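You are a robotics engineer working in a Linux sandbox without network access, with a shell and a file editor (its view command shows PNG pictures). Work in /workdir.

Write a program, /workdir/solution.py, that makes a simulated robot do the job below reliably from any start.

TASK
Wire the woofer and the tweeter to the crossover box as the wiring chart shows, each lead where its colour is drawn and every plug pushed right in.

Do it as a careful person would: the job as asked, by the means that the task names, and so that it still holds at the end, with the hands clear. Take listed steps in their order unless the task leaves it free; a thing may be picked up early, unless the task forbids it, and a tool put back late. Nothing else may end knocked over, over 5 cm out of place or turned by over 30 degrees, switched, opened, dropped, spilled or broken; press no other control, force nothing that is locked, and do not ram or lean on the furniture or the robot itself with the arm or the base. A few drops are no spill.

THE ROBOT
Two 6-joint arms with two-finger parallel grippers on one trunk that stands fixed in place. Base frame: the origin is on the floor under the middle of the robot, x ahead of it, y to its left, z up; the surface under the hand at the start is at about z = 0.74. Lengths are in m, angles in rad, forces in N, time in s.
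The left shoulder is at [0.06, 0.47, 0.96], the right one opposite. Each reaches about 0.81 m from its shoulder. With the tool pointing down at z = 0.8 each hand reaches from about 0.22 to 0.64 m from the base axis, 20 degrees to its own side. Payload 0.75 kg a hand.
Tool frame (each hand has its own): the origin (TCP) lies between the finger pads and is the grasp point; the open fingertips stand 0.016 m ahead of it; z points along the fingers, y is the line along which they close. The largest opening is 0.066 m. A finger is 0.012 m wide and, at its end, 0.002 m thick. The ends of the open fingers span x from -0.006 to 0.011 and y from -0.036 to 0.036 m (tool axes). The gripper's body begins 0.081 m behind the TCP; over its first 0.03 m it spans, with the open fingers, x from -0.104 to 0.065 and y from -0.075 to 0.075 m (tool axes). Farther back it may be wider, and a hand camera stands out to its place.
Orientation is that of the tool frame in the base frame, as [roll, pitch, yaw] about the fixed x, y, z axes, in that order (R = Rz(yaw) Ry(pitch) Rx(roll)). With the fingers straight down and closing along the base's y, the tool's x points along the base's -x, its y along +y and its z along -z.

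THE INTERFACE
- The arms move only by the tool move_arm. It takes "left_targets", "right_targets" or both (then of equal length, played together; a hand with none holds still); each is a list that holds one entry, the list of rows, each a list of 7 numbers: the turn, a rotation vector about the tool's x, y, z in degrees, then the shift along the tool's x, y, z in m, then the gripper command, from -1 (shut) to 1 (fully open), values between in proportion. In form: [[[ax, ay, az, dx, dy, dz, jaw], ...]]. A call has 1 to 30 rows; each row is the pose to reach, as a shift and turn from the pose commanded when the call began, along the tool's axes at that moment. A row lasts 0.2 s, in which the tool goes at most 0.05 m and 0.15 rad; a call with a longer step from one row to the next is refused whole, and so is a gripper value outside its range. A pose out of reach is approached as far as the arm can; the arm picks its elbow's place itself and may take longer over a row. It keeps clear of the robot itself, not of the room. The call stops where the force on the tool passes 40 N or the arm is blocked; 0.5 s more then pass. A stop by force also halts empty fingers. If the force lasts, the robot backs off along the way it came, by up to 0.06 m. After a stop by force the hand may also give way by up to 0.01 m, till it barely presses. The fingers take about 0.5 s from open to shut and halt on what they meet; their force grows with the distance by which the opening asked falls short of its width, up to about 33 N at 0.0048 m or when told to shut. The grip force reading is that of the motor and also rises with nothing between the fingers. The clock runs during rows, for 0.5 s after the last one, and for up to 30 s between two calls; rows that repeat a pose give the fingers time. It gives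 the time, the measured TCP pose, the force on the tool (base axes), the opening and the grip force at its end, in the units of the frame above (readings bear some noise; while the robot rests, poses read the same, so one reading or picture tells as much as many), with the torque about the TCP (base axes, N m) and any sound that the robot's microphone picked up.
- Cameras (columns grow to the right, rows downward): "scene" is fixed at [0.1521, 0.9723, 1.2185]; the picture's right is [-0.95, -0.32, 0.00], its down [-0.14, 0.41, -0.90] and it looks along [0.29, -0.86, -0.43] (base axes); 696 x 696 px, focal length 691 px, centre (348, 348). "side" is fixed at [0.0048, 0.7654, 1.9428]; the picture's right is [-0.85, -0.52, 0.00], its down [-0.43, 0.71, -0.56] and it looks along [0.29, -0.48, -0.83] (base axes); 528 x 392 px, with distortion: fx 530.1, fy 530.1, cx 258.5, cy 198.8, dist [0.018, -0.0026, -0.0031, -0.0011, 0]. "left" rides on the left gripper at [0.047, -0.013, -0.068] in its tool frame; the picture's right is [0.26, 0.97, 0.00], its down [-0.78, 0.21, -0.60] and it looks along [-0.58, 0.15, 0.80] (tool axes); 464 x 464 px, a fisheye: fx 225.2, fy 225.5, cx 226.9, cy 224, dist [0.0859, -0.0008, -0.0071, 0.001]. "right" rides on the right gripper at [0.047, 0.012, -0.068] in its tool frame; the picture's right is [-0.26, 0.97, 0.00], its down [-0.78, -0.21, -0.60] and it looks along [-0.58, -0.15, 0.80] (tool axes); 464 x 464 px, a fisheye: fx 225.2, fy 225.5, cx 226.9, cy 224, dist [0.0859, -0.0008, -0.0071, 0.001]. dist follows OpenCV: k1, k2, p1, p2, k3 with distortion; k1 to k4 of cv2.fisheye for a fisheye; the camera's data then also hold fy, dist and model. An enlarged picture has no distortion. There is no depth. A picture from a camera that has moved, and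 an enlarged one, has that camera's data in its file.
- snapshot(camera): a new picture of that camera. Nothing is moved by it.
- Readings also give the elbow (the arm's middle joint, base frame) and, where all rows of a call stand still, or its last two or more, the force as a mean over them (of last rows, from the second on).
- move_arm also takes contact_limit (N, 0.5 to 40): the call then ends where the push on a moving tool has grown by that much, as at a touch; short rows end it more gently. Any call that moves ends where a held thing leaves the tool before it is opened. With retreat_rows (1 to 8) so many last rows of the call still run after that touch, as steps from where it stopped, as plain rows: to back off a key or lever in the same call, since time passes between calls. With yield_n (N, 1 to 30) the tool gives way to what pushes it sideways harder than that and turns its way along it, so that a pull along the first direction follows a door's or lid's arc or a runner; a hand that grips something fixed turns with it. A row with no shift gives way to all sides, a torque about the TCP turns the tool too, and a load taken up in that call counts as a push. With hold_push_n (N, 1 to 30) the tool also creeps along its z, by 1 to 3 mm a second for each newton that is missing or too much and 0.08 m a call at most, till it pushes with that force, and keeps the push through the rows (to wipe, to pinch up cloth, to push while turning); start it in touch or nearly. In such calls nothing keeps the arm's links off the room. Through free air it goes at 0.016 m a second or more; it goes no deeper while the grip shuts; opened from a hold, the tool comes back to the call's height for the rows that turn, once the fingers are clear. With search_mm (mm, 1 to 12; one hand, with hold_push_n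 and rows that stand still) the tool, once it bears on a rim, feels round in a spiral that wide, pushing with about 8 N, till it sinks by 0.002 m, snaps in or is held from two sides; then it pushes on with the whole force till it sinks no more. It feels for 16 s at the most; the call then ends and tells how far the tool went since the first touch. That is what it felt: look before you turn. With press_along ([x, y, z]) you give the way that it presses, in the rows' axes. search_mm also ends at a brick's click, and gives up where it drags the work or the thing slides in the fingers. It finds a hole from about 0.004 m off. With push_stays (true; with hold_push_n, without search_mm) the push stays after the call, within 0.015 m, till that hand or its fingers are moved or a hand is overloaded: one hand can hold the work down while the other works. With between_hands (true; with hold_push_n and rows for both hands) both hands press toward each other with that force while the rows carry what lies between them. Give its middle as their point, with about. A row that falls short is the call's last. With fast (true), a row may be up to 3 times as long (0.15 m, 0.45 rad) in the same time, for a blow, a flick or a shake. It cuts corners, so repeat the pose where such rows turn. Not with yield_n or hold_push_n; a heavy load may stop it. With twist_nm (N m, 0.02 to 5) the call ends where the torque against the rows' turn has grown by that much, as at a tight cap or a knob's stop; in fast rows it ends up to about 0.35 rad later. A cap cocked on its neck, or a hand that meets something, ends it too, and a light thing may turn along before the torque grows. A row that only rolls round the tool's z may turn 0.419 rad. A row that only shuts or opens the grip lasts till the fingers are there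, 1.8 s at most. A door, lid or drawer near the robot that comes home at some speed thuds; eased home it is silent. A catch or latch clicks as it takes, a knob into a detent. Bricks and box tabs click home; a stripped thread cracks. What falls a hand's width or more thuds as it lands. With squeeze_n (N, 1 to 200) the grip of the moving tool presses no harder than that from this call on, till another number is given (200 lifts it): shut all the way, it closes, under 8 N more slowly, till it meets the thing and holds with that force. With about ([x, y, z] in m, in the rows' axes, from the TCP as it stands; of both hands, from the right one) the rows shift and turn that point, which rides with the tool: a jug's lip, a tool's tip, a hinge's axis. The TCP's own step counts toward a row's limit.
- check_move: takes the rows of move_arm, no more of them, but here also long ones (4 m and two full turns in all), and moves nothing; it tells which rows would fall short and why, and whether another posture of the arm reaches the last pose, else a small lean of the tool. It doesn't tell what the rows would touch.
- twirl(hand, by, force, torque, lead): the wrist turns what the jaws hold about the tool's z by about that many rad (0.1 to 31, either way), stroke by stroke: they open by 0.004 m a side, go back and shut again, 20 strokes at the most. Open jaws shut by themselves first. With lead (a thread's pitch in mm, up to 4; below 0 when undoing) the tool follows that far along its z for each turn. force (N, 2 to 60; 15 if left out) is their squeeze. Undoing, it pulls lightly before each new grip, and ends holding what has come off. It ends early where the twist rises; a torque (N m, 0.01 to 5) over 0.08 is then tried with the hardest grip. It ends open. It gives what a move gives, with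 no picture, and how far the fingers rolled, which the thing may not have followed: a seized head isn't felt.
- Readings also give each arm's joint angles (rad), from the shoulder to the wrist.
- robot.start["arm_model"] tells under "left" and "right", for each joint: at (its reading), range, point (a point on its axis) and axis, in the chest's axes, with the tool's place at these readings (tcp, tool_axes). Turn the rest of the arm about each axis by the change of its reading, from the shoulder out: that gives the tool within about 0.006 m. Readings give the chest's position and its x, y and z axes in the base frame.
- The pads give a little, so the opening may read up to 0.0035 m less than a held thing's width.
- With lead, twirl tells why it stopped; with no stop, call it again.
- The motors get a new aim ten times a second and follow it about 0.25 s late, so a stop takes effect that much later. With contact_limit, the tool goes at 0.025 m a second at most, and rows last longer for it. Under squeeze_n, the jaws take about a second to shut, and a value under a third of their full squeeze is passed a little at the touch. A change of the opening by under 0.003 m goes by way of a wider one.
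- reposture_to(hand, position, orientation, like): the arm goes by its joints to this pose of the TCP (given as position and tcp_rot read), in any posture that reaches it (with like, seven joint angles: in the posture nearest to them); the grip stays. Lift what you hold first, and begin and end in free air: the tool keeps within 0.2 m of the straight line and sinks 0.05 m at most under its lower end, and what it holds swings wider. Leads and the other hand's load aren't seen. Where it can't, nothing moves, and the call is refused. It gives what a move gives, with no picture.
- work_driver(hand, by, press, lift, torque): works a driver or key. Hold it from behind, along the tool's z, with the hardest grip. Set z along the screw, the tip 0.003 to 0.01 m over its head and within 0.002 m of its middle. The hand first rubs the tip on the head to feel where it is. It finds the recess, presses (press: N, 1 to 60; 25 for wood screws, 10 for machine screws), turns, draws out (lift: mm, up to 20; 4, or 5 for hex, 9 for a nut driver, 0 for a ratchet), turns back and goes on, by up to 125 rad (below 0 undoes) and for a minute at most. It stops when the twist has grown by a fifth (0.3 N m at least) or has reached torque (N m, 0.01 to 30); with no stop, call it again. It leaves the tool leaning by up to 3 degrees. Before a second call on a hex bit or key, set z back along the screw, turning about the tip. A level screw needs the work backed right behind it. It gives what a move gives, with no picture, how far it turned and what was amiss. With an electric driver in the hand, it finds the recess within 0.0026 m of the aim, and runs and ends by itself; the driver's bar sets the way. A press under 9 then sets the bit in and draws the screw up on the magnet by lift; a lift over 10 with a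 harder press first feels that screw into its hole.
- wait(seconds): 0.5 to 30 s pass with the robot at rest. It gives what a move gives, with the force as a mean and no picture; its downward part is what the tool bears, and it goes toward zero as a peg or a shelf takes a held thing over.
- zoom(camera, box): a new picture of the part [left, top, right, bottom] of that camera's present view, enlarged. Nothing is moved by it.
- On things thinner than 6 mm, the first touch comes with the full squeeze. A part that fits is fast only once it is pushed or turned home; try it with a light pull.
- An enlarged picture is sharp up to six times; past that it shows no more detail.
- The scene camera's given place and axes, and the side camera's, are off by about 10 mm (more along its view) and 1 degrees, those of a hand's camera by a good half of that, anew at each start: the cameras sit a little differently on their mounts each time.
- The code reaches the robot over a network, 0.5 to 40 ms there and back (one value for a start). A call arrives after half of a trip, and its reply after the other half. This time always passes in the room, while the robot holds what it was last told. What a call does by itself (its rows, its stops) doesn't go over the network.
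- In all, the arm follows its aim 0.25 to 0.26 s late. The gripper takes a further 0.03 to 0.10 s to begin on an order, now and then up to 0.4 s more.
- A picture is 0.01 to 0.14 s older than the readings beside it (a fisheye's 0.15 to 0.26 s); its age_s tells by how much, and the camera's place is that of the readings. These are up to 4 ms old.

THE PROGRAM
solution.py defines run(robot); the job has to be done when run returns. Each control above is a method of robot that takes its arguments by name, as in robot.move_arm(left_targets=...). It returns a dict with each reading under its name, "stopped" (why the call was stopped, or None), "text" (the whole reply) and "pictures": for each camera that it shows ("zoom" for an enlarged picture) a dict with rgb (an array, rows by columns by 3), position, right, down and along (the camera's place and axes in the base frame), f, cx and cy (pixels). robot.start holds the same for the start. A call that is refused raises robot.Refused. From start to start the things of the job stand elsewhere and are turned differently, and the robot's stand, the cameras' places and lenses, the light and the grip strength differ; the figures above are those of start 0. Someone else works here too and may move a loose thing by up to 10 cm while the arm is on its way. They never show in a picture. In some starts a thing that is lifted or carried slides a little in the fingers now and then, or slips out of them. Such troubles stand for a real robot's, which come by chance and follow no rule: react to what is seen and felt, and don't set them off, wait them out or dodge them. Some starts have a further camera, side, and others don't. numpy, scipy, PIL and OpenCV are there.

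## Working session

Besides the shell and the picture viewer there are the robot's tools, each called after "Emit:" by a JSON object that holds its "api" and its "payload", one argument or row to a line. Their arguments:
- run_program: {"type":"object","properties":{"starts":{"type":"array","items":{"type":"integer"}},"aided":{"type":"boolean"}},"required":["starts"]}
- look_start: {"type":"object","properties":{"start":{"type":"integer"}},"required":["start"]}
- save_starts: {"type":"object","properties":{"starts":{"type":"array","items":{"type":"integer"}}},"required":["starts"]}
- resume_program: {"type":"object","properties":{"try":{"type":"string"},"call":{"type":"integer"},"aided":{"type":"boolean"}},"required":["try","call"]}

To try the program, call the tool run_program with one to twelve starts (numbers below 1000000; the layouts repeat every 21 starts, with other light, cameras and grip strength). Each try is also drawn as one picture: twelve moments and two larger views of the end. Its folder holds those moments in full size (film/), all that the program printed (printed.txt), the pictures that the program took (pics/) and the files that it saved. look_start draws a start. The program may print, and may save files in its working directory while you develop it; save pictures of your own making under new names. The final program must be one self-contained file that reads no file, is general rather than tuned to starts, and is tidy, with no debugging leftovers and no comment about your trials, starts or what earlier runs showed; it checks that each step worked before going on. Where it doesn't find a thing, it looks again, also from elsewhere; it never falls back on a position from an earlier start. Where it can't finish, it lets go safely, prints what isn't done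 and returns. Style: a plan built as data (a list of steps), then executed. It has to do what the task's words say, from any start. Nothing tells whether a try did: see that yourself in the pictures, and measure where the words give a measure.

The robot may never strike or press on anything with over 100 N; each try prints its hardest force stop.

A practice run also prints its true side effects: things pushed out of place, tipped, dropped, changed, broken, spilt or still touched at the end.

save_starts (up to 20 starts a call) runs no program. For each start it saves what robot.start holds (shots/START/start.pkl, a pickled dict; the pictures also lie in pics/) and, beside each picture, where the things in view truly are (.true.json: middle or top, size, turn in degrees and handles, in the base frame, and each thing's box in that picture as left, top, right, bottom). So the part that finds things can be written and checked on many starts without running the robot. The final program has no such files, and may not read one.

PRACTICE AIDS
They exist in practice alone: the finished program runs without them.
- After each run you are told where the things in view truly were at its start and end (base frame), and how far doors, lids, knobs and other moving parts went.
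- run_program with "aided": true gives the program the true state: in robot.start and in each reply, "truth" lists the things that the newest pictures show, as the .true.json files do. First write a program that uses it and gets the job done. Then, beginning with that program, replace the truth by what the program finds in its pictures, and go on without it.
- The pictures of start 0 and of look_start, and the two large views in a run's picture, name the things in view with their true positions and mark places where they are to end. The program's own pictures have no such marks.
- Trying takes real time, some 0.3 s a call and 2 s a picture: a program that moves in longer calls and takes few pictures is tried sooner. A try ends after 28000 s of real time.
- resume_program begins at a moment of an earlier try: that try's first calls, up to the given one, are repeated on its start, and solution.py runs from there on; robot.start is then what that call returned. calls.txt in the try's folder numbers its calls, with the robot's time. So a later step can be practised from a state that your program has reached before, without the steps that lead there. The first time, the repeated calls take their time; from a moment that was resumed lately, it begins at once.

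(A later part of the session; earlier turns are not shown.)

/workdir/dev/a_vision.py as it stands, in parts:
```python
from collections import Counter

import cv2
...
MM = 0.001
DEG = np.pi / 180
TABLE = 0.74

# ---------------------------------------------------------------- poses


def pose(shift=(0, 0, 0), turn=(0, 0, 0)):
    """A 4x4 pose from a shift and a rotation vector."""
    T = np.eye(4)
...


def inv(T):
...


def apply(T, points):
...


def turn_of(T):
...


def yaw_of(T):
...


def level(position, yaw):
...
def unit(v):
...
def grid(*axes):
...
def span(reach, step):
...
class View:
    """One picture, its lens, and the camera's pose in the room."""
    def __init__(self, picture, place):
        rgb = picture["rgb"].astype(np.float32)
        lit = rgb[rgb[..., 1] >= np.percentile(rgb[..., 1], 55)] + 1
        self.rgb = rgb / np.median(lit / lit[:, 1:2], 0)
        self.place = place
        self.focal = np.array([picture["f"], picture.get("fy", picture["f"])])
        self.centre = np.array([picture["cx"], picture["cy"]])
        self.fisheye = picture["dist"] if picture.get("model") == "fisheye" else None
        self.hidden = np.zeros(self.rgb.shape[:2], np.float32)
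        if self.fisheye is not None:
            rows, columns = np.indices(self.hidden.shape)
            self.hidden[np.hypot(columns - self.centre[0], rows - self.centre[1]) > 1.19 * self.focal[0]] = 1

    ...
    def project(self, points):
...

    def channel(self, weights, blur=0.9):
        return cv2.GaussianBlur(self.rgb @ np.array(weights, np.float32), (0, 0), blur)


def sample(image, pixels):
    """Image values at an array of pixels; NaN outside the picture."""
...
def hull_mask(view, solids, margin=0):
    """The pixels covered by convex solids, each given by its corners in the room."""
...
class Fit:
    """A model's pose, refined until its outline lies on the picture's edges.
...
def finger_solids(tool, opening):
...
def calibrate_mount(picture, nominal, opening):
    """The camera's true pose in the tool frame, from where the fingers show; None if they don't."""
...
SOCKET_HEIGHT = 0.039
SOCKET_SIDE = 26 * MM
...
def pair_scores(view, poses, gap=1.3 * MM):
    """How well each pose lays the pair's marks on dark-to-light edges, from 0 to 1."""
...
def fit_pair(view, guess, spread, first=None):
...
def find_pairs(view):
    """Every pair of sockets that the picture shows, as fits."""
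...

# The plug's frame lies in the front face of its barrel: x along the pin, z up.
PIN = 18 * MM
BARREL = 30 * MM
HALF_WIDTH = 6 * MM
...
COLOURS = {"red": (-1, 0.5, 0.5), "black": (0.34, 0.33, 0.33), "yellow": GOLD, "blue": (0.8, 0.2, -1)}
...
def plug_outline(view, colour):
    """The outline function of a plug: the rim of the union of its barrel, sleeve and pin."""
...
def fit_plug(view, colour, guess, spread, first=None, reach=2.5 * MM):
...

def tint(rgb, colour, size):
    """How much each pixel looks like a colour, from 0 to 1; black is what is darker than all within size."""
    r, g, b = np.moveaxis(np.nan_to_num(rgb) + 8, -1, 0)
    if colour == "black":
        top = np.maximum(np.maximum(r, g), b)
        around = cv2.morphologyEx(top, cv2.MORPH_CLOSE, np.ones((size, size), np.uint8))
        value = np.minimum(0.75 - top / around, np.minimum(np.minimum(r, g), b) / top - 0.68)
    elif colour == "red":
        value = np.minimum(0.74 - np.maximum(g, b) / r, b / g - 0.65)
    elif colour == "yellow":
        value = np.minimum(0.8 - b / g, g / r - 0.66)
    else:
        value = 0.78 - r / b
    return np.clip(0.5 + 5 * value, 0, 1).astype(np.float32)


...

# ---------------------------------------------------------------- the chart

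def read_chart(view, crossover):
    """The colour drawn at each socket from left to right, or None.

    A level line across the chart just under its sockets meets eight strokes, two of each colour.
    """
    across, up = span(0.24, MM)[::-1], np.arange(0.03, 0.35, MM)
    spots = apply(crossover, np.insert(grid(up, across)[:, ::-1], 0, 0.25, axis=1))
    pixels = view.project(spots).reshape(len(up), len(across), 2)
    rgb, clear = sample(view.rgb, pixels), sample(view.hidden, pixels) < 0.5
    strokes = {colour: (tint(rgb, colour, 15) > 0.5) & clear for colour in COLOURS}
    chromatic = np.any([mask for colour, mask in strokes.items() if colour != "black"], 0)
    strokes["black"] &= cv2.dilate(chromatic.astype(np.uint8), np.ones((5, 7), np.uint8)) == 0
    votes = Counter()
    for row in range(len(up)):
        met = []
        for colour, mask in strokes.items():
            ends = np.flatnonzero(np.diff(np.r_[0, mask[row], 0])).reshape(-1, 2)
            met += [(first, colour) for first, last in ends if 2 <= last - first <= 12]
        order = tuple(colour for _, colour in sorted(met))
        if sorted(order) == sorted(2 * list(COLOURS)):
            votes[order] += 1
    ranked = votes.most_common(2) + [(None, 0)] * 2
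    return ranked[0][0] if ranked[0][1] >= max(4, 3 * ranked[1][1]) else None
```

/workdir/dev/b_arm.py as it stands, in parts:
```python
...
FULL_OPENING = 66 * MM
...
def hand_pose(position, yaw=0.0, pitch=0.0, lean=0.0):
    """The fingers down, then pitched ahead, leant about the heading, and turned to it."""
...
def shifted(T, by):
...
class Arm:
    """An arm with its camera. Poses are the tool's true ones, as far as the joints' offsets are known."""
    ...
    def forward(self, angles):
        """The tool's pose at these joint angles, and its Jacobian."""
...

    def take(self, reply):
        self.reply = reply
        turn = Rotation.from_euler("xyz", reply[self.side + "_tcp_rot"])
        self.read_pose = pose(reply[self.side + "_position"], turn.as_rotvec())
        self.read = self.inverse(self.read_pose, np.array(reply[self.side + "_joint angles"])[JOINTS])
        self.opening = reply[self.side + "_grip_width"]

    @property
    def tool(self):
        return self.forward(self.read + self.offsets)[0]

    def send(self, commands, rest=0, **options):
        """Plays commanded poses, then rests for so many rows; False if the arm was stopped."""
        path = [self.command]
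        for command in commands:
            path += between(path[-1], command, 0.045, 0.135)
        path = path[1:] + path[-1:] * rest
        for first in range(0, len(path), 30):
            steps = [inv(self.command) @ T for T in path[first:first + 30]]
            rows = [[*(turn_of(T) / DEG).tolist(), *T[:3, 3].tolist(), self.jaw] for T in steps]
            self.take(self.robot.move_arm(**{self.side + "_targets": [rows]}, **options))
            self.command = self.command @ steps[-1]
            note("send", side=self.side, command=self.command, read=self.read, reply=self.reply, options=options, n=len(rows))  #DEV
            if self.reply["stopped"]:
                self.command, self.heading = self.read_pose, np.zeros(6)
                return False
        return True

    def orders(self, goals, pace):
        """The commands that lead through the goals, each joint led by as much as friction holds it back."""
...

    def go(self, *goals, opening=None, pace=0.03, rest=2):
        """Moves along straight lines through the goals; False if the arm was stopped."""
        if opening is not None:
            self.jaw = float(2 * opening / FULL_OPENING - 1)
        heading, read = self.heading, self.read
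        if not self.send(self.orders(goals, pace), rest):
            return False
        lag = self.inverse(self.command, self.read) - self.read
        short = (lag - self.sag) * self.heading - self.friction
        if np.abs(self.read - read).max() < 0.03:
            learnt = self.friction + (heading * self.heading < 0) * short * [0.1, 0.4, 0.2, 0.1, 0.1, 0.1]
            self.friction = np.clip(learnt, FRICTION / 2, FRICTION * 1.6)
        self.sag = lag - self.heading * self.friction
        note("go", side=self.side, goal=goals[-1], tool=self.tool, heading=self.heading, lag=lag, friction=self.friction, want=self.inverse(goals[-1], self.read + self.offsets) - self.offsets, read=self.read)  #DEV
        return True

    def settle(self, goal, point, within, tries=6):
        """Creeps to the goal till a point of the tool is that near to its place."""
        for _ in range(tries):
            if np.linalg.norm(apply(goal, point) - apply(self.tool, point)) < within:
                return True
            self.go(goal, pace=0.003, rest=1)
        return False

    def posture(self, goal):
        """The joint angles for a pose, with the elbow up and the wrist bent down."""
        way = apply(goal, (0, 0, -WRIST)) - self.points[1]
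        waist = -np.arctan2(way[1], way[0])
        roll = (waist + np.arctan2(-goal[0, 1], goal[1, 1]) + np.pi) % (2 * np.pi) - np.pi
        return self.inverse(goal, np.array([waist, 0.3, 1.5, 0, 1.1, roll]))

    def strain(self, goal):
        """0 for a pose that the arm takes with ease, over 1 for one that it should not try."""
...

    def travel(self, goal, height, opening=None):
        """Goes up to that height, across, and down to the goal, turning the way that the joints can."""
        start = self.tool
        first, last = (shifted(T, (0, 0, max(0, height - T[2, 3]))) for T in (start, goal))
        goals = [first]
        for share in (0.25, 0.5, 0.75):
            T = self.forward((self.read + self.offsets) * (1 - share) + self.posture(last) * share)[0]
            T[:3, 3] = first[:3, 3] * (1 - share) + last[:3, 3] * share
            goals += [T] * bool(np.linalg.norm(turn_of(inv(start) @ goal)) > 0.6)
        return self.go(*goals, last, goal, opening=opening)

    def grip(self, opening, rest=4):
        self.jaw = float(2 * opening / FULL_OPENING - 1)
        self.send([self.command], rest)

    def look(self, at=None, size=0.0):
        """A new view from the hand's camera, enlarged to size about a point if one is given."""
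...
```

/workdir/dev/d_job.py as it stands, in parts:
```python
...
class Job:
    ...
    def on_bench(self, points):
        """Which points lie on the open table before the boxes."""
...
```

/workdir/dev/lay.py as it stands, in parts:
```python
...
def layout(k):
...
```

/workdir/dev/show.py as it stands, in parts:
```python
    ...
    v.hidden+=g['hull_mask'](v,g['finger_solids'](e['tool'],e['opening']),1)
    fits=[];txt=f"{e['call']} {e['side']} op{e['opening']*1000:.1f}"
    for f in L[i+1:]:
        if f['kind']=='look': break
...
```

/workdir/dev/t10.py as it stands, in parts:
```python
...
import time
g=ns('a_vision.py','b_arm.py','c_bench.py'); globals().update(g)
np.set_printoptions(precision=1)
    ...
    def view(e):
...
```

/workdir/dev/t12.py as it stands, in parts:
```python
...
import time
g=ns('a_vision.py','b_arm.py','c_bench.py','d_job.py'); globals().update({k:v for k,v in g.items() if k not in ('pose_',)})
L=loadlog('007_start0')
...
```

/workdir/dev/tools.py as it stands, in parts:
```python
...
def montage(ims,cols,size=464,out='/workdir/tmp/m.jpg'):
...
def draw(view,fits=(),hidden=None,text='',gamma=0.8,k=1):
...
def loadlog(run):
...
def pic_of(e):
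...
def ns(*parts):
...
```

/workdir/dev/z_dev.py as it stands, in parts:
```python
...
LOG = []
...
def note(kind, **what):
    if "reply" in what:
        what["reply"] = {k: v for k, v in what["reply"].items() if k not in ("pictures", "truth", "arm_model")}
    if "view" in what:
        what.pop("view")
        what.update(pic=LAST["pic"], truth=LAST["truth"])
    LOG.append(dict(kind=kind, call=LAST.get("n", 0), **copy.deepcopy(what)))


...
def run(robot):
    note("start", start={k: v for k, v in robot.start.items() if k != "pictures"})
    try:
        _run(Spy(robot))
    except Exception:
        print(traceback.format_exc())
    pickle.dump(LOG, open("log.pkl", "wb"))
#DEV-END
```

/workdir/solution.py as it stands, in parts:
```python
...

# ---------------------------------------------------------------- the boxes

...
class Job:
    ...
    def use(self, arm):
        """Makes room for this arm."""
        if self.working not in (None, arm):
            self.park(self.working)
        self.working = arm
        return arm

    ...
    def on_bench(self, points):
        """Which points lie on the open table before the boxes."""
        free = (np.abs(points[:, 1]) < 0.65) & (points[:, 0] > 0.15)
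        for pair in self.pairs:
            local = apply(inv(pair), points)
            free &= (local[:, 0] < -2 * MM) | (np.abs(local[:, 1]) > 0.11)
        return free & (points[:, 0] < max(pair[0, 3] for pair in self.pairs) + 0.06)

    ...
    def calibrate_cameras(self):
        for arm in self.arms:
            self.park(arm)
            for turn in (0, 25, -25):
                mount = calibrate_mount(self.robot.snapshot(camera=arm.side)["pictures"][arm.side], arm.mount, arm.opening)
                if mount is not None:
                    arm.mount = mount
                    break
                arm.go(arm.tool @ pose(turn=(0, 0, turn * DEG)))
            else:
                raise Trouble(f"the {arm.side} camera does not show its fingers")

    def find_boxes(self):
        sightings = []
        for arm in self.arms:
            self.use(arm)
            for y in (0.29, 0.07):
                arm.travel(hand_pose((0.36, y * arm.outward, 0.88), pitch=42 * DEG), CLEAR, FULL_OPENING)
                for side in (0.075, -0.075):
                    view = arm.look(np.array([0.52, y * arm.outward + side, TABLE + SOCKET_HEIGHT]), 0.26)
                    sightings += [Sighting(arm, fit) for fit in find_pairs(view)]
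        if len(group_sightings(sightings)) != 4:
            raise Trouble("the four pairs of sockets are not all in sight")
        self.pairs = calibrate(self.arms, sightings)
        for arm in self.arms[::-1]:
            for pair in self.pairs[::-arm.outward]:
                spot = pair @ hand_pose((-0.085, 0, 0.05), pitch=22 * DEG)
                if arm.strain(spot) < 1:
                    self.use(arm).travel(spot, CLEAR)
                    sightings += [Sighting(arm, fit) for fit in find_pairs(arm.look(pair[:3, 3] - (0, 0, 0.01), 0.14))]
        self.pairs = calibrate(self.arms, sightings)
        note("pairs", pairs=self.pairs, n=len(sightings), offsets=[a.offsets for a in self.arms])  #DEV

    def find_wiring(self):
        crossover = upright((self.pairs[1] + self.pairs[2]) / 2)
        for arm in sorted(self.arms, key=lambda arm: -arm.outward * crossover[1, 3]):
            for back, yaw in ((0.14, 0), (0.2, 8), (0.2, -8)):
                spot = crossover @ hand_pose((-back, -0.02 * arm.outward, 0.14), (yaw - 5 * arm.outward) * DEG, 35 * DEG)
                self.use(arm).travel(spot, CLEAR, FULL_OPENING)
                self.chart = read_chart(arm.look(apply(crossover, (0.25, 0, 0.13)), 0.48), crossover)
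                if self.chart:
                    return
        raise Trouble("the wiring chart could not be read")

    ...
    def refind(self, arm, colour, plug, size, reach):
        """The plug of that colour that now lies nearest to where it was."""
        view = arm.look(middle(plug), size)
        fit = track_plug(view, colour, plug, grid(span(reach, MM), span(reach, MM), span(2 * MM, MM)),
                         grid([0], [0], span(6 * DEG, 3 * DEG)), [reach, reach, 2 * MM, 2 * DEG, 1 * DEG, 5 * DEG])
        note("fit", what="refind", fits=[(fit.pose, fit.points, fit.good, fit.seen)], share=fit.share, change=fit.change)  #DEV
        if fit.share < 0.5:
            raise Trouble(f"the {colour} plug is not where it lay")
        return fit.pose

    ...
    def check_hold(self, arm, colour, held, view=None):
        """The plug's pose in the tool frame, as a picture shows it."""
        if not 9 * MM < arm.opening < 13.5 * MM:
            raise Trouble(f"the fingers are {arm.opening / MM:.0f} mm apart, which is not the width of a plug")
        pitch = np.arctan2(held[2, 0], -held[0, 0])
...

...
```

```bash
cd /workdir/dev; python3 - <<'E'
s=open('a_vision.py').read()
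a=s.index("def tint(rgb, colour, size):"); b=s.index("# ---------------------------------------------------------------- the chart")
s=s[:a]+'''def tint(rgb, colour):
    """How much each pixel looks like a colour, from 0 to 1. For black only differences count: 1 is much darker."""
    r, g, b = np.moveaxis(np.nan_to_num(rgb, nan=200) + 8, -1, 0)
    if colour == "black":
        top = np.maximum(np.maximum(r, g), b)
        coloured = np.clip(4 - 6 * np.minimum(np.minimum(r, g), b) / top, 0, 1)
        return ((1 - coloured) * np.log(260 / top) / 0.5).astype(np.float32)
    if colour == "red":
        value = np.minimum(0.74 - np.maximum(g, b) / r, b / g - 0.65)
    elif colour == "yellow":
        value = np.minimum(0.8 - b / g, g / r - 0.66)
    else:
        value = 0.78 - r / b
    return np.clip(0.5 + 5 * value, 0, 1).astype(np.float32)


def best_plug_pose(view, colour, poses, shifts):
    """The score, up to about 1, and the pose at which a plug's outline best parts its colour from the rest."""
    scale = view.focal[0] / np.linalg.norm(poses[0][:3, 3] - view.place[:3, 3])
    body, gold = view.tint(colour), view.tint("yellow")
    outline, best = plug_outline(view, colour), (-1, None)
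    fan = np.c_[grid(np.arange(0, 12, 3), span(6, 1.5)), np.zeros(36)].reshape(4, 9, 3) * MM
    for T in poses:
        score = 0
        for (points, normals, _), image, gap in zip(outline(T), (body, body, gold), (2.0, 1.8, 1.5)):
            pixels = view.project(apply(T, points)[None] + shifts[:, None])
            step = normals * max(gap * MM * scale, 1.0)
            drop = np.clip(np.nan_to_num(sample(image, pixels - step) - sample(image, pixels + step)), -1, 1)
            score += np.sum(drop * (sample(view.hidden, pixels) < 0.5), 1) / 130
        T = pose(shifts[np.argmax(score)]) @ T
        behind, ahead = (np.nan_to_num(sample(body, view.project(apply(T, fan + [x, 0, 0])))).max(1).mean()
                         for x in (-56 * MM, PIN + 8 * MM))
        score = score.max() + 0.15 * np.clip(behind - ahead, -1, 1)
        if score > best[0]:
            best = score, T
    return best


def find_bars(image, step):
    """The (index, direction) of the barrel-sized bars that stand out in a map of the table."""
    for operation, size in ((cv2.MORPH_OPEN, 3), (cv2.MORPH_CLOSE, 5), (cv2.MORPH_OPEN, 7)):
        image = cv2.morphologyEx(image, operation, cv2.getStructuringElement(cv2.MORPH_ELLIPSE, (size, size)))
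    cells = grid(span(21 * MM, step), span(21 * MM, step))
    yaws, responses = np.arange(0, 180, 15) * DEG, []
    for yaw in yaws:
        along, across = (cells @ level((0, 0, 0), yaw)[:2, :2]).T
        bars = [(np.abs(along) < 14 * MM) & (np.abs(across - side) < half)
                for side, half in ((0, 5 * MM), (14 * MM, 2.5 * MM), (-14 * MM, 2.5 * MM))]
        core, left, right = (cv2.filter2D(image, -1, (bar / bar.sum()).reshape(2 * [int(len(cells) ** 0.5)])) for bar in bars)
        responses.append(core - np.maximum(left, right))
    best = np.max(responses, 0)
    bars = []
    while best.max() > 0.3 and len(bars) < 8:
        row, column = np.unravel_index(np.argmax(best), best.shape)
        bars.append(((row, column), yaws[np.argmax([r[row, column] for r in responses])]))
        cv2.circle(best, (int(column), int(row)), int(16 * MM / step), 0, -1)
    return bars


def find_plugs(view, colours, on_bench):
    """The plugs that lie where on_bench(points) allows, as (colour, score, fit)."""
    step, height, eye = 1.5 * MM, TABLE + HALF_WIDTH, view.place[:3, 3]
    reach = span(1.5 * (eye[2] - height), step)
    spots = np.c_[grid(reach, reach) + eye[:2], np.full(len(reach) ** 2, height)].reshape(len(reach), -1, 3)
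    pixels = view.project(spots)
    usable = (sample(view.hidden, pixels) < 0.5) & on_bench(spots.reshape(-1, 3)).reshape(len(reach), -1)
    if not usable.any():
        return []
    crop = np.ix_(*(np.flatnonzero(usable.any(axis)) for axis in (1, 0)))
    spots, from_above, found = spots[crop], sample(view.rgb, pixels[crop]), []
    shifts = grid(span(7.5 * MM, 1.5 * MM), span(7.5 * MM, 1.5 * MM), [0])
    for colour in colours:
        for cell, direction in find_bars(tint(from_above, colour) * usable[crop], step):
            yaws = direction + np.r_[span(22.5, 7.5), 180 + span(22.5, 7.5)] * DEG
            poses = [level(spots[cell], yaw) @ pose((BARREL / 2, 0, 0)) for yaw in yaws]
            score, guess = best_plug_pose(view, colour, poses, shifts)
            if score > 0.4:
                spread = [5 * MM, 5 * MM, 1.5 * MM, 3 * DEG, 2 * DEG, 10 * DEG]
                found.append((colour, score, fit_plug(view, colour, guess, spread)))
    return found


'''+s[b:]
s=s.replace('''    def channel(self, weights, blur=0.9):
        return cv2.GaussianBlur(self.rgb @ np.array(weights, np.float32), (0, 0), blur)
''','''    def channel(self, weights):
        if weights not in self.maps:
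            self.maps[weights] = cv2.GaussianBlur(self.rgb @ np.array(weights, np.float32), (0, 0), 0.9)
        return self.maps[weights]

    def tint(self, colour):
        if colour not in self.maps:
            self.maps[colour] = tint(self.rgb, colour)
        return self.maps[colour]
''').replace("        self.place = place\n","        self.place, self.maps = place, {}\n")
s=s.replace('''    strokes = {colour: (tint(rgb, colour, 15) > 0.5) & clear for colour in COLOURS}
''','''    tints = {colour: tint(rgb, colour) for colour in COLOURS}
    tints["black"] = 0.85 * cv2.morphologyEx(tints["black"], cv2.MORPH_TOPHAT, np.ones((15, 15), np.uint8))
    strokes = {colour: (image > 0.5) & clear for colour, image in tints.items()}
''')
open('a_vision.py','w').write(s)
E
cat t10.py; cat > t15.py <<'E'
"""plug finder on logged views against truth"""
from tools import *
import time
g=ns('a_vision.py','b_arm.py','c_bench.py','d_job.py'); globals().update(g)
ims=[]
for run in sys.argv[1:]:
    L=loadlog(run)
    P=[e for e in L if e['kind']=='pairs']
    job=Job.__new__(Job); job.pairs=P[0]['pairs']
    for i,e in enumerate(L):
        if e['kind']=='look' and i+1<len(L) and (L[i+1]['kind']=='plugs' or L[i+1].get('what')=='refind'):
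            v=View(pic_of(e),e['tool']@e['mount']); v.hidden+=hull_mask(v,finger_solids(e['tool'],e['opening']),1)
            t=time.time(); F=find_plugs(v,COLOURS,job.on_bench); t=time.time()-t
            T=[x for x in e['truth'] if x['name'].endswith(' plug')]
            txt=''
            for c,s,f in F:
                ctr=apply(f.pose,(-0.011,0,0)); same=[x for x in T if x['name']==c+' plug']
                d=min([np.linalg.norm(ctr-x['centre']) for x in same]+[1])
                txt+=f"{c} {s:.2f}/{f.share:.2f} {'ok' if d<0.015 else 'FALSE'} {d*1000:.0f}\n"
            print(run,e['call'],f'{t:.1f}s',txt.replace('\n','; '))
            ims.append(draw(v,[f for _,_,f in F],v.hidden,f"{e['call']}\n"+txt))
montage(ims,5,380)
E
python3 t15.py 009_start0
```

```text
from tools import *
import time
g=ns('a_vision.py','b_arm.py','c_bench.py'); globals().update(g)
np.set_printoptions(precision=1)
ims=[]
for i in (1,8,16):
    L=loadlog(f'006_start{i}')
    class R: start=L[0]['start']
    th={t['name']:t for e in L if e['kind']=='look' for t in e['truth']}
    true=[level([*th[n]['centre'][:2],.779],(th[n]['yaw']+90)*DEG)@pose((-.075,dy,0)) for n,dy in(('woofer test box',0),('crossover box',.065),('crossover box',-.065),('tweeter test box',0))]
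    plugs={(t['name'],tuple(t['centre'])):t for e in L if e['kind']=='look' for t in e['truth'] if 'plug' in t['name']}
    A={h:Arm(R,h) for h in('left','right')}; S=[]; looks=[e for e in L if e['kind']=='look']
    def view(e):
        a=A[e['side']]; a.read=e['read']; v=View(pic_of(e),a.tool@e['mount']); v.hidden+=hull_mask(v,finger_solids(a.tool,e['opening']),1); return a,v
    survey=[e for h in A for e in [e for e in looks if e['side']==h][:6]]
    for name,use in (('near',[e for e in looks if e['pic']['f']>300]),):
        S=[]
        for e in use:
            a,v=view(e); S+=[Sighting(a,f) for f in find_pairs(v)]
        t=time.time(); P=calibrate(list(A.values()),S); print(i,name,len(S),'%.1fs'%(time.time()-t),[a.offsets*1000 for a in A.values()])
        print('   ',[np.r_[(p-q)[:2,3]*1000,(yaw_of(p)-yaw_of(q))/DEG] for p,q in zip(P,true)])
    def on_bench(X):
        ys=[p[1,3] for p in P[::-1]]; return (X[:,0]<np.interp(X[:,1],ys,[p[0,3] for p in P[::-1]])-0.005)&(abs(X[:,1])<0.62)
    for k,e in enumerate(survey):
        a,v=view(e); out=[]; t=time.time(); fs=[]
        if 1:
            for c,sc,f in find_plugs(v,COLOURS,on_bench):
                m=apply(f.pose,[-.011,0,0]); tt=min((p for (n,_),p in plugs.items() if n.startswith(c)),key=lambda p:np.linalg.norm(p['centre']-m))
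                out.append(f"{c[:3]} {sc:.2f} {f.share:.2f} {np.linalg.norm(m-tt['centre'])*1000:.0f} {yaw_of(f.pose)/DEG-tt['yaw']-90:.0f}"); fs.append(f)
        ch=read_chart(v,(P[1]+P[2])/2)
        print(' ',e['side'],k,'%.1fs'%(time.time()-t),' | '.join(out),ch)
        if k in(4,5,10,11):
            across, up = span(0.24, MM)[::-1], np.arange(0.03, 0.35, MM)
            spots = apply((P[1]+P[2])/2, np.insert(grid(up, across)[:, ::-1], 0, 0.25, axis=1))
            ims.append(np.nan_to_num(sample(v.rgb,v.project(spots).reshape(len(up), len(across), 2)))[::-1])
montage(ims,4,481)
009_start0 30 5.8s red 0.43/0.48 ok 11; black 0.70/0.90 ok 7; black 0.65/0.65 FALSE 15; black 0.41/0.53 FALSE 167; black 0.72/0.90 ok 7; black 0.41/0.36 FALSE 164; black 0.59/0.50 FALSE 21; black 0.53/0.55 ok 2; yellow 0.66/0.75 ok 7; yellow 0.71/0.75 ok 7; yellow 0.58/0.65 ok 3; yellow 0.52/0.60 ok 2; yellow 0.57/0.49 ok 14; yellow 0.56/0.47 ok 14; blue 0.84/0.63 ok 6; blue 0.84/0.76 ok 6; blue 0.62/0.56 ok 13; blue 0.63/0.44 ok 13; blue 0.62/0.44 ok 2; blue 0.56/0.48 ok 3; 
009_start0 32 5.7s red 0.63/0.49 ok 9; red 0.59/0.48 ok 2; red 0.51/0.38 ok 15; red 0.41/0.53 FALSE 26; black 0.85/0.78 ok 7; black 0.85/0.70 ok 7; black 0.56/0.55 FALSE 17; black 0.79/0.82 ok 7; black 0.82/0.70 ok 7; yellow 0.71/0.46 ok 7; yellow 0.74/0.54 ok 6; yellow 0.70/0.57 ok 6; yellow 0.66/0.43 ok 2; yellow 0.50/0.20 FALSE 18; yellow 0.41/0.25 FALSE 31; yellow 0.42/0.35 ok 14; yellow 0.41/0.51 ok 14; 
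009_start0 34 5.0s red 0.69/0.76 ok 8; red 0.67/0.48 ok 8; red 0.64/0.43 ok 5; red 0.59/0.54 ok 3; red 0.49/0.32 FALSE 16; red 0.53/0.47 FALSE 16; black 0.90/0.47 ok 10; black 0.87/0.70 ok 8; black 0.58/0.38 FALSE 20; black 0.95/0.79 ok 7; black 0.64/0.40 ok 8; black 0.41/0.54 FALSE 237; black 0.52/0.18 FALSE 26; yellow 0.58/0.52 ok 14; yellow 0.68/0.65 ok 8; 
009_start0 37 4.8s black 0.64/0.86 ok 7; black 0.40/0.55 FALSE 553; black 0.64/0.82 ok 7; black 0.55/0.77 ok 6; black 0.57/0.66 ok 12; black 0.61/0.83 ok 8; black 0.57/0.80 ok 6; yellow 0.59/0.69 ok 7; yellow 0.50/0.54 ok 15; yellow 0.55/0.61 ok 3; yellow 0.50/0.37 FALSE 16; yellow 0.48/0.53 FALSE 21; yellow 0.42/0.90 ok 2; blue 0.78/0.81 ok 6; blue 0.80/0.72 ok 6; blue 0.68/0.55 ok 1; blue 0.58/0.72 ok 2; blue 0.50/0.44 FALSE 17; blue 0.60/0.63 ok 13; 
009_start0 39 4.7s black 0.41/0.48 FALSE 717; black 0.41/0.36 FALSE 703; yellow 0.61/0.49 ok 6; yellow 0.59/0.51 ok 6; yellow 0.49/0.31 FALSE 17; yellow 0.42/0.25 FALSE 33; yellow 0.56/0.59 ok 7; blue 0.73/0.66 ok 7; blue 0.71/0.78 ok 6; blue 0.57/0.63 ok 2; blue 0.56/0.64 ok 1; blue 0.53/0.43 ok 15; blue 0.54/0.68 ok 11; 
009_start0 41 3.6s black 0.41/0.36 FALSE 797; blue 0.66/0.48 ok 6; blue 0.61/0.44 ok 8; blue 0.45/0.32 ok 5; 
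009_start0 44 1.5s black 0.78/0.54 ok 6; black 0.93/0.67 ok 7; black 1.00/0.74 ok 6; black 0.82/0.54 ok 6; black 0.56/0.18 FALSE 33; black 0.43/0.19 ok 8; black 0.62/0.28 FALSE 30; black 0.41/0.23 FALSE 142; 
009_start0 46 1.2s black 0.84/0.89 ok 5; black 0.87/0.63 ok 8; black 0.42/0.27 ok 12; black 0.57/0.16 FALSE 30; 
009_start0 124 2.8s black 0.42/0.26 FALSE 160; black 0.40/0.29 FALSE 52; black 0.53/0.21 FALSE 115; yellow 0.94/0.89 ok 6; yellow 0.83/0.92 ok 5; yellow 0.67/0.71 ok 5; yellow 0.61/0.59 ok 3; yellow 0.71/0.53 ok 11; yellow 0.43/0.55 FALSE 26; 
009_start0 126 1.6s black 0.47/0.10 FALSE 122; yellow 0.97/0.97 ok 6; yellow 0.61/0.55 ok 3; yellow 0.79/0.55 FALSE 22; 
```

```bash
cd /workdir/dev; python3 - <<'E'
s=open('a_vision.py').read()
s=s.replace('''    best = np.max(responses, 0)
    bars = []
''','''    best = np.max(responses, 0)
    best, bars = best * (best >= cv2.dilate(best, np.ones((9, 9), np.uint8))), []
''')
s=s.replace("            if score > 0.4:\n                spread","            if score > 0.45:\n                spread")
open('a_vision.py','w').write(s)
E
python3 t15.py 009_start0 | cut -c1-260; python3 t10.py 2>&1 | grep -v "^   \[" | cut -c1-200
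```

```text
009_start0 30 3.4s black 0.70/0.90 ok 7; black 0.65/0.65 FALSE 15; yellow 0.66/0.75 ok 7; yellow 0.71/0.75 ok 7; blue 0.84/0.63 ok 6; blue 0.84/0.76 ok 6; 
009_start0 32 2.8s red 0.63/0.49 ok 9; black 0.85/0.78 ok 7; black 0.85/0.70 ok 7; yellow 0.71/0.46 ok 7; yellow 0.74/0.54 ok 6; 
009_start0 34 2.8s red 0.69/0.76 ok 8; red 0.67/0.48 ok 8; black 0.90/0.47 ok 10; black 0.87/0.70 ok 8; yellow 0.58/0.52 ok 14; yellow 0.68/0.65 ok 8; 
009_start0 37 3.4s black 0.64/0.86 ok 7; black 0.64/0.82 ok 7; black 0.46/0.26 FALSE 384; black 0.45/0.14 FALSE 423; yellow 0.59/0.69 ok 7; yellow 0.50/0.54 ok 15; blue 0.78/0.81 ok 6; blue 0.80/0.72 ok 6; 
009_start0 39 3.4s yellow 0.61/0.49 ok 6; yellow 0.49/0.31 FALSE 17; yellow 0.56/0.59 ok 7; blue 0.73/0.66 ok 7; blue 0.71/0.78 ok 6; 
009_start0 41 2.7s blue 0.66/0.48 ok 6; 
009_start0 44 1.1s black 0.78/0.54 ok 6; black 0.93/0.67 ok 7; 
009_start0 46 1.0s black 0.84/0.89 ok 5; 
009_start0 124 1.3s black 0.53/0.21 FALSE 115; yellow 0.94/0.89 ok 6; yellow 0.83/0.92 ok 5; 
009_start0 126 1.1s black 0.47/0.10 FALSE 122; yellow 0.97/0.97 ok 6; 
Traceback (most recent call last):
  File "/workdir/dev/t10.py", line 12, in <module>
    A={h:Arm(R,h) for h in('left','right')}; S=[]; looks=[e for e in L if e['kind']=='look']
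         ~~~^^^^^
  File "b_arm.py", line 42, in __init__
    self.lens = View(robot.start["pictures"][side], np.eye(4))
                     ~~~~~~~~~~~^^^^^^^^^^^^
KeyError: 'pictures'
```

```bash
cd /workdir/dev; python3 - <<'E'
s=open('a_vision.py').read()
a=s.index("# The plug's frame lies"); b=s.index("def tint(rgb")
s=s[:a]+'''# The plug's frame lies in the middle of its barrel: x along the pin, z up.
PIN = 18 * MM
FRONT = 15 * MM
TIP = np.array([FRONT + PIN, 0, 0])
HALF_WIDTH = 6 * MM
GOLD = (-0.5, -0.5, 1)
# Channel weights in which each colour is darker than the table.
COLOURS = {"red": (-1, 0.5, 0.5), "black": (0.34, 0.33, 0.33), "yellow": GOLD, "blue": (0.8, 0.2, -1)}


def ring(x, radius, squareness=2.0):
    angle = np.linspace(0, 2 * np.pi, 24, endpoint=False)
    c, s = np.cos(angle), np.sin(angle)
    r = radius / (np.abs(c) ** squareness + np.abs(s) ** squareness) ** (1 / squareness)
    return MM * np.c_[np.full(24, x), r * c, r * s]


PLUG_SOLIDS = [np.r_[ring(15, 5.3, 4), ring(14.3, 6, 4), ring(-14.3, 6, 4), ring(-15, 5.3, 4)],
               np.r_[ring(-15, 3.8), ring(-25, 2.7)],
               np.r_[ring(15, 1.7), ring(31.5, 1.7), ring(33, 1.0)]]
CABLE_END = np.r_[ring(-21, 2.2), ring(-27, 3.5)]


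def plug_outline(view, colour, pin=True):
    """The outline function of a plug: the rim of the union of its barrel, sleeve and pin."""
    images = [view.channel(COLOURS[colour])] * 2 + [view.channel(GOLD)] * pin

    def outline(T):
        corners = [view.project(apply(T, solid)).astype(np.float32) for solid in [*PLUG_SOLIDS, CABLE_END]]
        rims = [cv2.convexHull(c, returnPoints=False)[:, 0] for c in corners]
        parts = []
        for k, (solid, image) in enumerate(zip(PLUG_SOLIDS, images)):
            loop = np.r_[rims[k], rims[k][0]]
            way = np.r_[0, np.cumsum(np.linalg.norm(np.diff(corners[k][loop], axis=0), axis=1))]
            marks = np.linspace(0, way[-1], (90, 36, 44)[k], endpoint=False) + 1e-3
            side = np.searchsorted(way, marks) - 1
            share = ((marks - way[side]) / np.diff(way)[side])[:, None]
            points = solid[loop[side]] * (1 - share) + solid[loop[side + 1]] * share
            along = corners[k][loop[side + 1]] - corners[k][loop[side]]
            normals = unit(np.c_[along[:, 1], -along[:, 0]])
            pixels = view.project(apply(T, points))
            free = np.array([all(cv2.pointPolygonTest(corners[j][rims[j]], tuple(p), True) < -1.5
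                                 for j in range(len(corners)) if j != k) for p in pixels])
            parts.append((points[free], normals[free], image))
        return parts

    return outline


def fit_plug(view, colour, guess, spread, first=None, pin=True):
    scale = view.focal[0] / np.linalg.norm(guess[:3, 3] - view.place[:3, 3])
    reaches = [max(r * MM * scale, 1.5) for r in (2, 1.3, 0.8, 0.6, 0.5)]
    return Fit(view, plug_outline(view, colour, pin), guess, spread, reaches, first, contrast=1.5)


def track_plug(view, colour, guess, shifts, turns, spread, pin=True):
    """A fit of a plug that lies near the guess, begun at the best of so many shifts and turns in its own frame."""
    scale = view.focal[0] / np.linalg.norm(guess[:3, 3] - view.place[:3, 3])
    outline, best = plug_outline(view, colour, pin), (-np.inf, None)
    for turn in turns:
        T, score = guess @ pose(turn=turn), 0
        for points, normals, image in outline(T):
            pixels = view.project(apply(T, points)[None] + (shifts @ guess[:3, :3].T)[:, None])
            step = normals * max(0.7 * MM * scale, 1.0)
            rise = np.nan_to_num(sample(image, pixels + step) - sample(image, pixels - step))
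            score += np.sum(np.tanh(rise / 15) * (sample(view.hidden, pixels) < 0.5), 1)
        if score.max() > best[0]:
            best = score.max(), np.r_[shifts[np.argmax(score)], turn]
    return fit_plug(view, colour, guess, spread, best[1], pin)


'''+s[b:]
s=s.replace("for x in (-56 * MM, PIN + 8 * MM))","for x in (-41 * MM, 41 * MM))")
s=s.replace("poses = [level(spots[cell], yaw) @ pose((BARREL / 2, 0, 0)) for yaw in yaws]\n            score, guess = best_plug_pose(view, colour, poses, shifts)","score, guess = best_plug_pose(view, colour, [level(spots[cell], yaw) for yaw in yaws], shifts)")
s=s.replace("from collections import Counter\n","from collections import Counter, namedtuple\nfrom functools import cache\n")
s=s.replace('''TABLE = 0.74
''','''TABLE = 0.74


class Trouble(Exception):
    """A step did not work; the text says what was seen or felt."""

''',1)
open('a_vision.py','w').write(s)

s=open('b_arm.py').read()
s=s.replace('''    def send(self, commands, rest=0, **options):
        """Plays commanded poses, then rests for so many rows; False if the arm was stopped."""''','''    @property
    def force(self):
        return np.array(self.reply.get(self.side + "_mean force", self.reply[self.side + "_wrist_force"]))

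    def send(self, commands, rest=0):
        """Plays commanded poses, then rests for so many rows."""''')
s=s.replace('''            self.take(self.robot.move_arm(**{self.side + "_targets": [rows]}, **options))
''','''            self.take(self.robot.move_arm(**{self.side + "_targets": [rows]}))
''').replace("reply=self.reply, options=options, n","reply=self.reply, n")
s=s.replace('''                return False
        return True

    def orders''','''                raise Trouble(f"the {self.side} arm {self.reply['stopped']}")

    def orders''')
s=s.replace('''    def go(self, *goals, opening=None, pace=0.03, rest=2):
        """Moves along straight lines through the goals; False if the arm was stopped."""''','''    def go(self, *goals, opening=None, pace=0.03, rest=2, gain=1.0):
        """Moves along straight lines through the goals, and learns that share of how far the joints lag."""''')
s=s.replace('''        if not self.send(self.orders(goals, pace), rest):
            return False
''','''        self.send(self.orders(goals, pace), rest)
''')
s=s.replace("        self.sag = lag - self.heading * self.friction\n","        self.sag = self.sag + gain * (lag - self.heading * self.friction - self.sag)\n")
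s=s.replace('''read=self.read)  #DEV
        return True
''','''read=self.read, sag=self.sag)  #DEV
''')
a=s.index("    def settle("); b=s.index("    def posture(")
s=s[:a]+'''    def relax(self, sag):
        """Stops pressing: the arm stays where it is, with the sag that it had in free air."""
        self.sag, self.heading = sag, np.zeros(6)
        self.send([self.forward(self.read + sag)[0]], 1)

'''+s[b:]
s=s.replace("        return self.go(*goals, last, goal, opening=opening)","        self.go(*goals, last, goal, opening=opening)")
s=s.replace("def travel(self, goal, height, opening=None):","def travel(self, goal, height, opening=None, rest=2):").replace("last, goal, opening=opening)","last, goal, opening=opening, rest=rest)")
s=s.replace('''    def grip(self, opening, rest=4):
        self.jaw = float(2 * opening / FULL_OPENING - 1)
        self.send([self.command], rest)
''','''    def grip(self, opening):
        self.jaw = float(2 * opening / FULL_OPENING - 1)
        self.send([self.command], 2)
''')
open('b_arm.py','w').write(s)
E
cat > c_bench.py <<'E'


# ---------------------------------------------------------------- the boxes


def upright(T):
    """The pose of a pair of sockets, set level and at its known height."""
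    return level([*T[:2, 3], TABLE + SOCKET_HEIGHT], yaw_of(T))


class Sighting:
    """A pair of sockets as one arm saw it."""

    def __init__(self, arm, fit):
        self.arm, self.read, self.from_tool = arm, arm.read, inv(arm.tool) @ fit.pose
        self.distance = np.linalg.norm(self.from_tool[:3, 3])
        floor = np.diag(np.r_[[0.5 * MM] * 3, [0.15 * DEG] * 3] ** 2)
        self.weight = np.linalg.cholesky(np.linalg.inv(fit.covariance + floor)).T

    @property
    def pose(self):
        return self.arm.forward(self.read + self.arm.offsets)[0] @ self.from_tool


def group_sightings(sightings):
    """The sightings in groups of one pair each, from left to right. The nearest ones found the groups."""
    groups = []
    for sighting in sorted(sightings, key=lambda s: s.distance):
        gaps = [abs(group[0].pose[1, 3] - sighting.pose[1, 3]) for group in groups]
        if min(gaps, default=1) < 0.06:
            groups[np.argmin(gaps)].append(sighting)
        elif min(gaps, default=1) > 0.08 and sighting.distance < 0.33 and len(groups) < 4:
            groups.append([sighting])
    return sorted(groups, key=lambda group: -group[0].pose[1, 3])


def calibrate(arms, sightings):
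    """Sets the joints' offsets so that all sightings agree; gives the pairs from left to right."""
    groups = group_sightings(sightings)
    weights = np.array([s.weight for group in groups for s in group])

    def unpack(x):
        for arm, offsets in zip(arms, x[:12].reshape(2, 6)):
            arm.offsets = offsets
        return [level([px, py, TABLE + SOCKET_HEIGHT], yaw) for px, py, yaw in x[12:].reshape(-1, 3)]

    def misses(x):
        gaps = np.array([inv(pair) @ s.pose for pair, group in zip(unpack(x), groups) for s in group])
        gaps = np.c_[gaps[:, :3, 3], Rotation.from_matrix(gaps[:, :3, :3]).as_rotvec()]
        return np.r_[np.einsum("nij,nj->ni", weights, gaps).ravel(), x[:12] / 0.03]

    first = [arm.offsets for arm in arms] + [[*g[0].pose[:2, 3], yaw_of(g[0].pose)] for g in groups]
    return unpack(least_squares(misses, np.concatenate(first), x_scale=0.01, loss="soft_l1", f_scale=2, ftol=1e-3).x)


# ---------------------------------------------------------------- holds and leads

GRIP_BACK = 2 * MM
CABLE_LENGTH = 0.33
SEATED = pose((-FRONT, 0, 0))
HAND_BODY = MM * np.array([[x, side * y, -81] for x, y in ((-104, 25), (-20, 75), (20, 75), (65, 25)) for side in (1, -1)])

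# How a plug is taken and put in: by which arm, its pose in the tool frame, and its roll in the socket.
Hold = namedtuple("Hold", "cost arm plug lean")


def plug_in_hand(pitch):
    """A plug's pose in the frame of a tool that takes it from the table at this pitch."""
    pad = np.array([3.4 * MM, 0, 16 * MM - (5.6 * MM - 5.2 * MM * np.sin(pitch)) / np.cos(pitch)])
    return pose(pad) @ inv(hand_pose((-GRIP_BACK, 0, 0), pitch=pitch))


def lying(T):
    """The pose of a plug, set flat on the table."""
    return level([*T[:2, 3], TABLE + HALF_WIDTH], yaw_of(T))


def apart(first, second):
    return np.linalg.norm(first[:3, 3] - second[:3, 3])


def hand_points(tool, opening):
    """Points all over the fingers and the body of a hand."""
    fingers = finger_solids(tool, opening)
    between_corners = [(share * solid[:, None] + (1 - share) * solid[None]).reshape(-1, 3)
                       for solid in fingers[:2] for share in (0.15, 0.3, 0.45)]
    return np.concatenate([*between_corners, *fingers[2:], apply(tool, HAND_BODY)])


def lead_line(first, second):
    """Where a lead with its plugs at these poses will lie, seen from above."""
    t = np.linspace(0, 1, 60)[:, None]
    weights = np.c_[(1 - t) ** 3, 3 * t * (1 - t) ** 2, 3 * t ** 2 * (1 - t), t ** 3]
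    for bulge in np.arange(0.035, 0.3, 0.005):
        knots = [apply(T, (-back, 0, 0)) for T, back in ((first, 0.025), (first, bulge), (second, bulge), (second, 0.025))]
        cable = weights @ knots
        if np.linalg.norm(np.diff(cable, axis=0), axis=1).sum() > CABLE_LENGTH - 0.01:
            break
    plugs = [apply(T, np.outer(span(25 * MM, 5 * MM), (1, 0, 0))) for T in (first, second)]
    return np.concatenate([cable, *plugs])[:, :2]


def wiring_order(chart, lies, goals):
    """The sockets in the order in which the leads get least in the way of the plugs still to be taken."""
    ends = {colour: [index for index in range(8) if chart[index] == colour] for colour in COLOURS}

    @cache
    def hindrance(index, colour, placed):
        line = lead_line(*(goals[end] if end in placed else lies[end] for end in ends[colour]))
        nearest = np.linalg.norm(line - lies[index][:2, 3], axis=1).min()
        return np.exp(-(nearest / 0.035) ** 2) if placed else 0.5 * np.exp(-(nearest / 0.015) ** 2)

    @cache
    def best(done):
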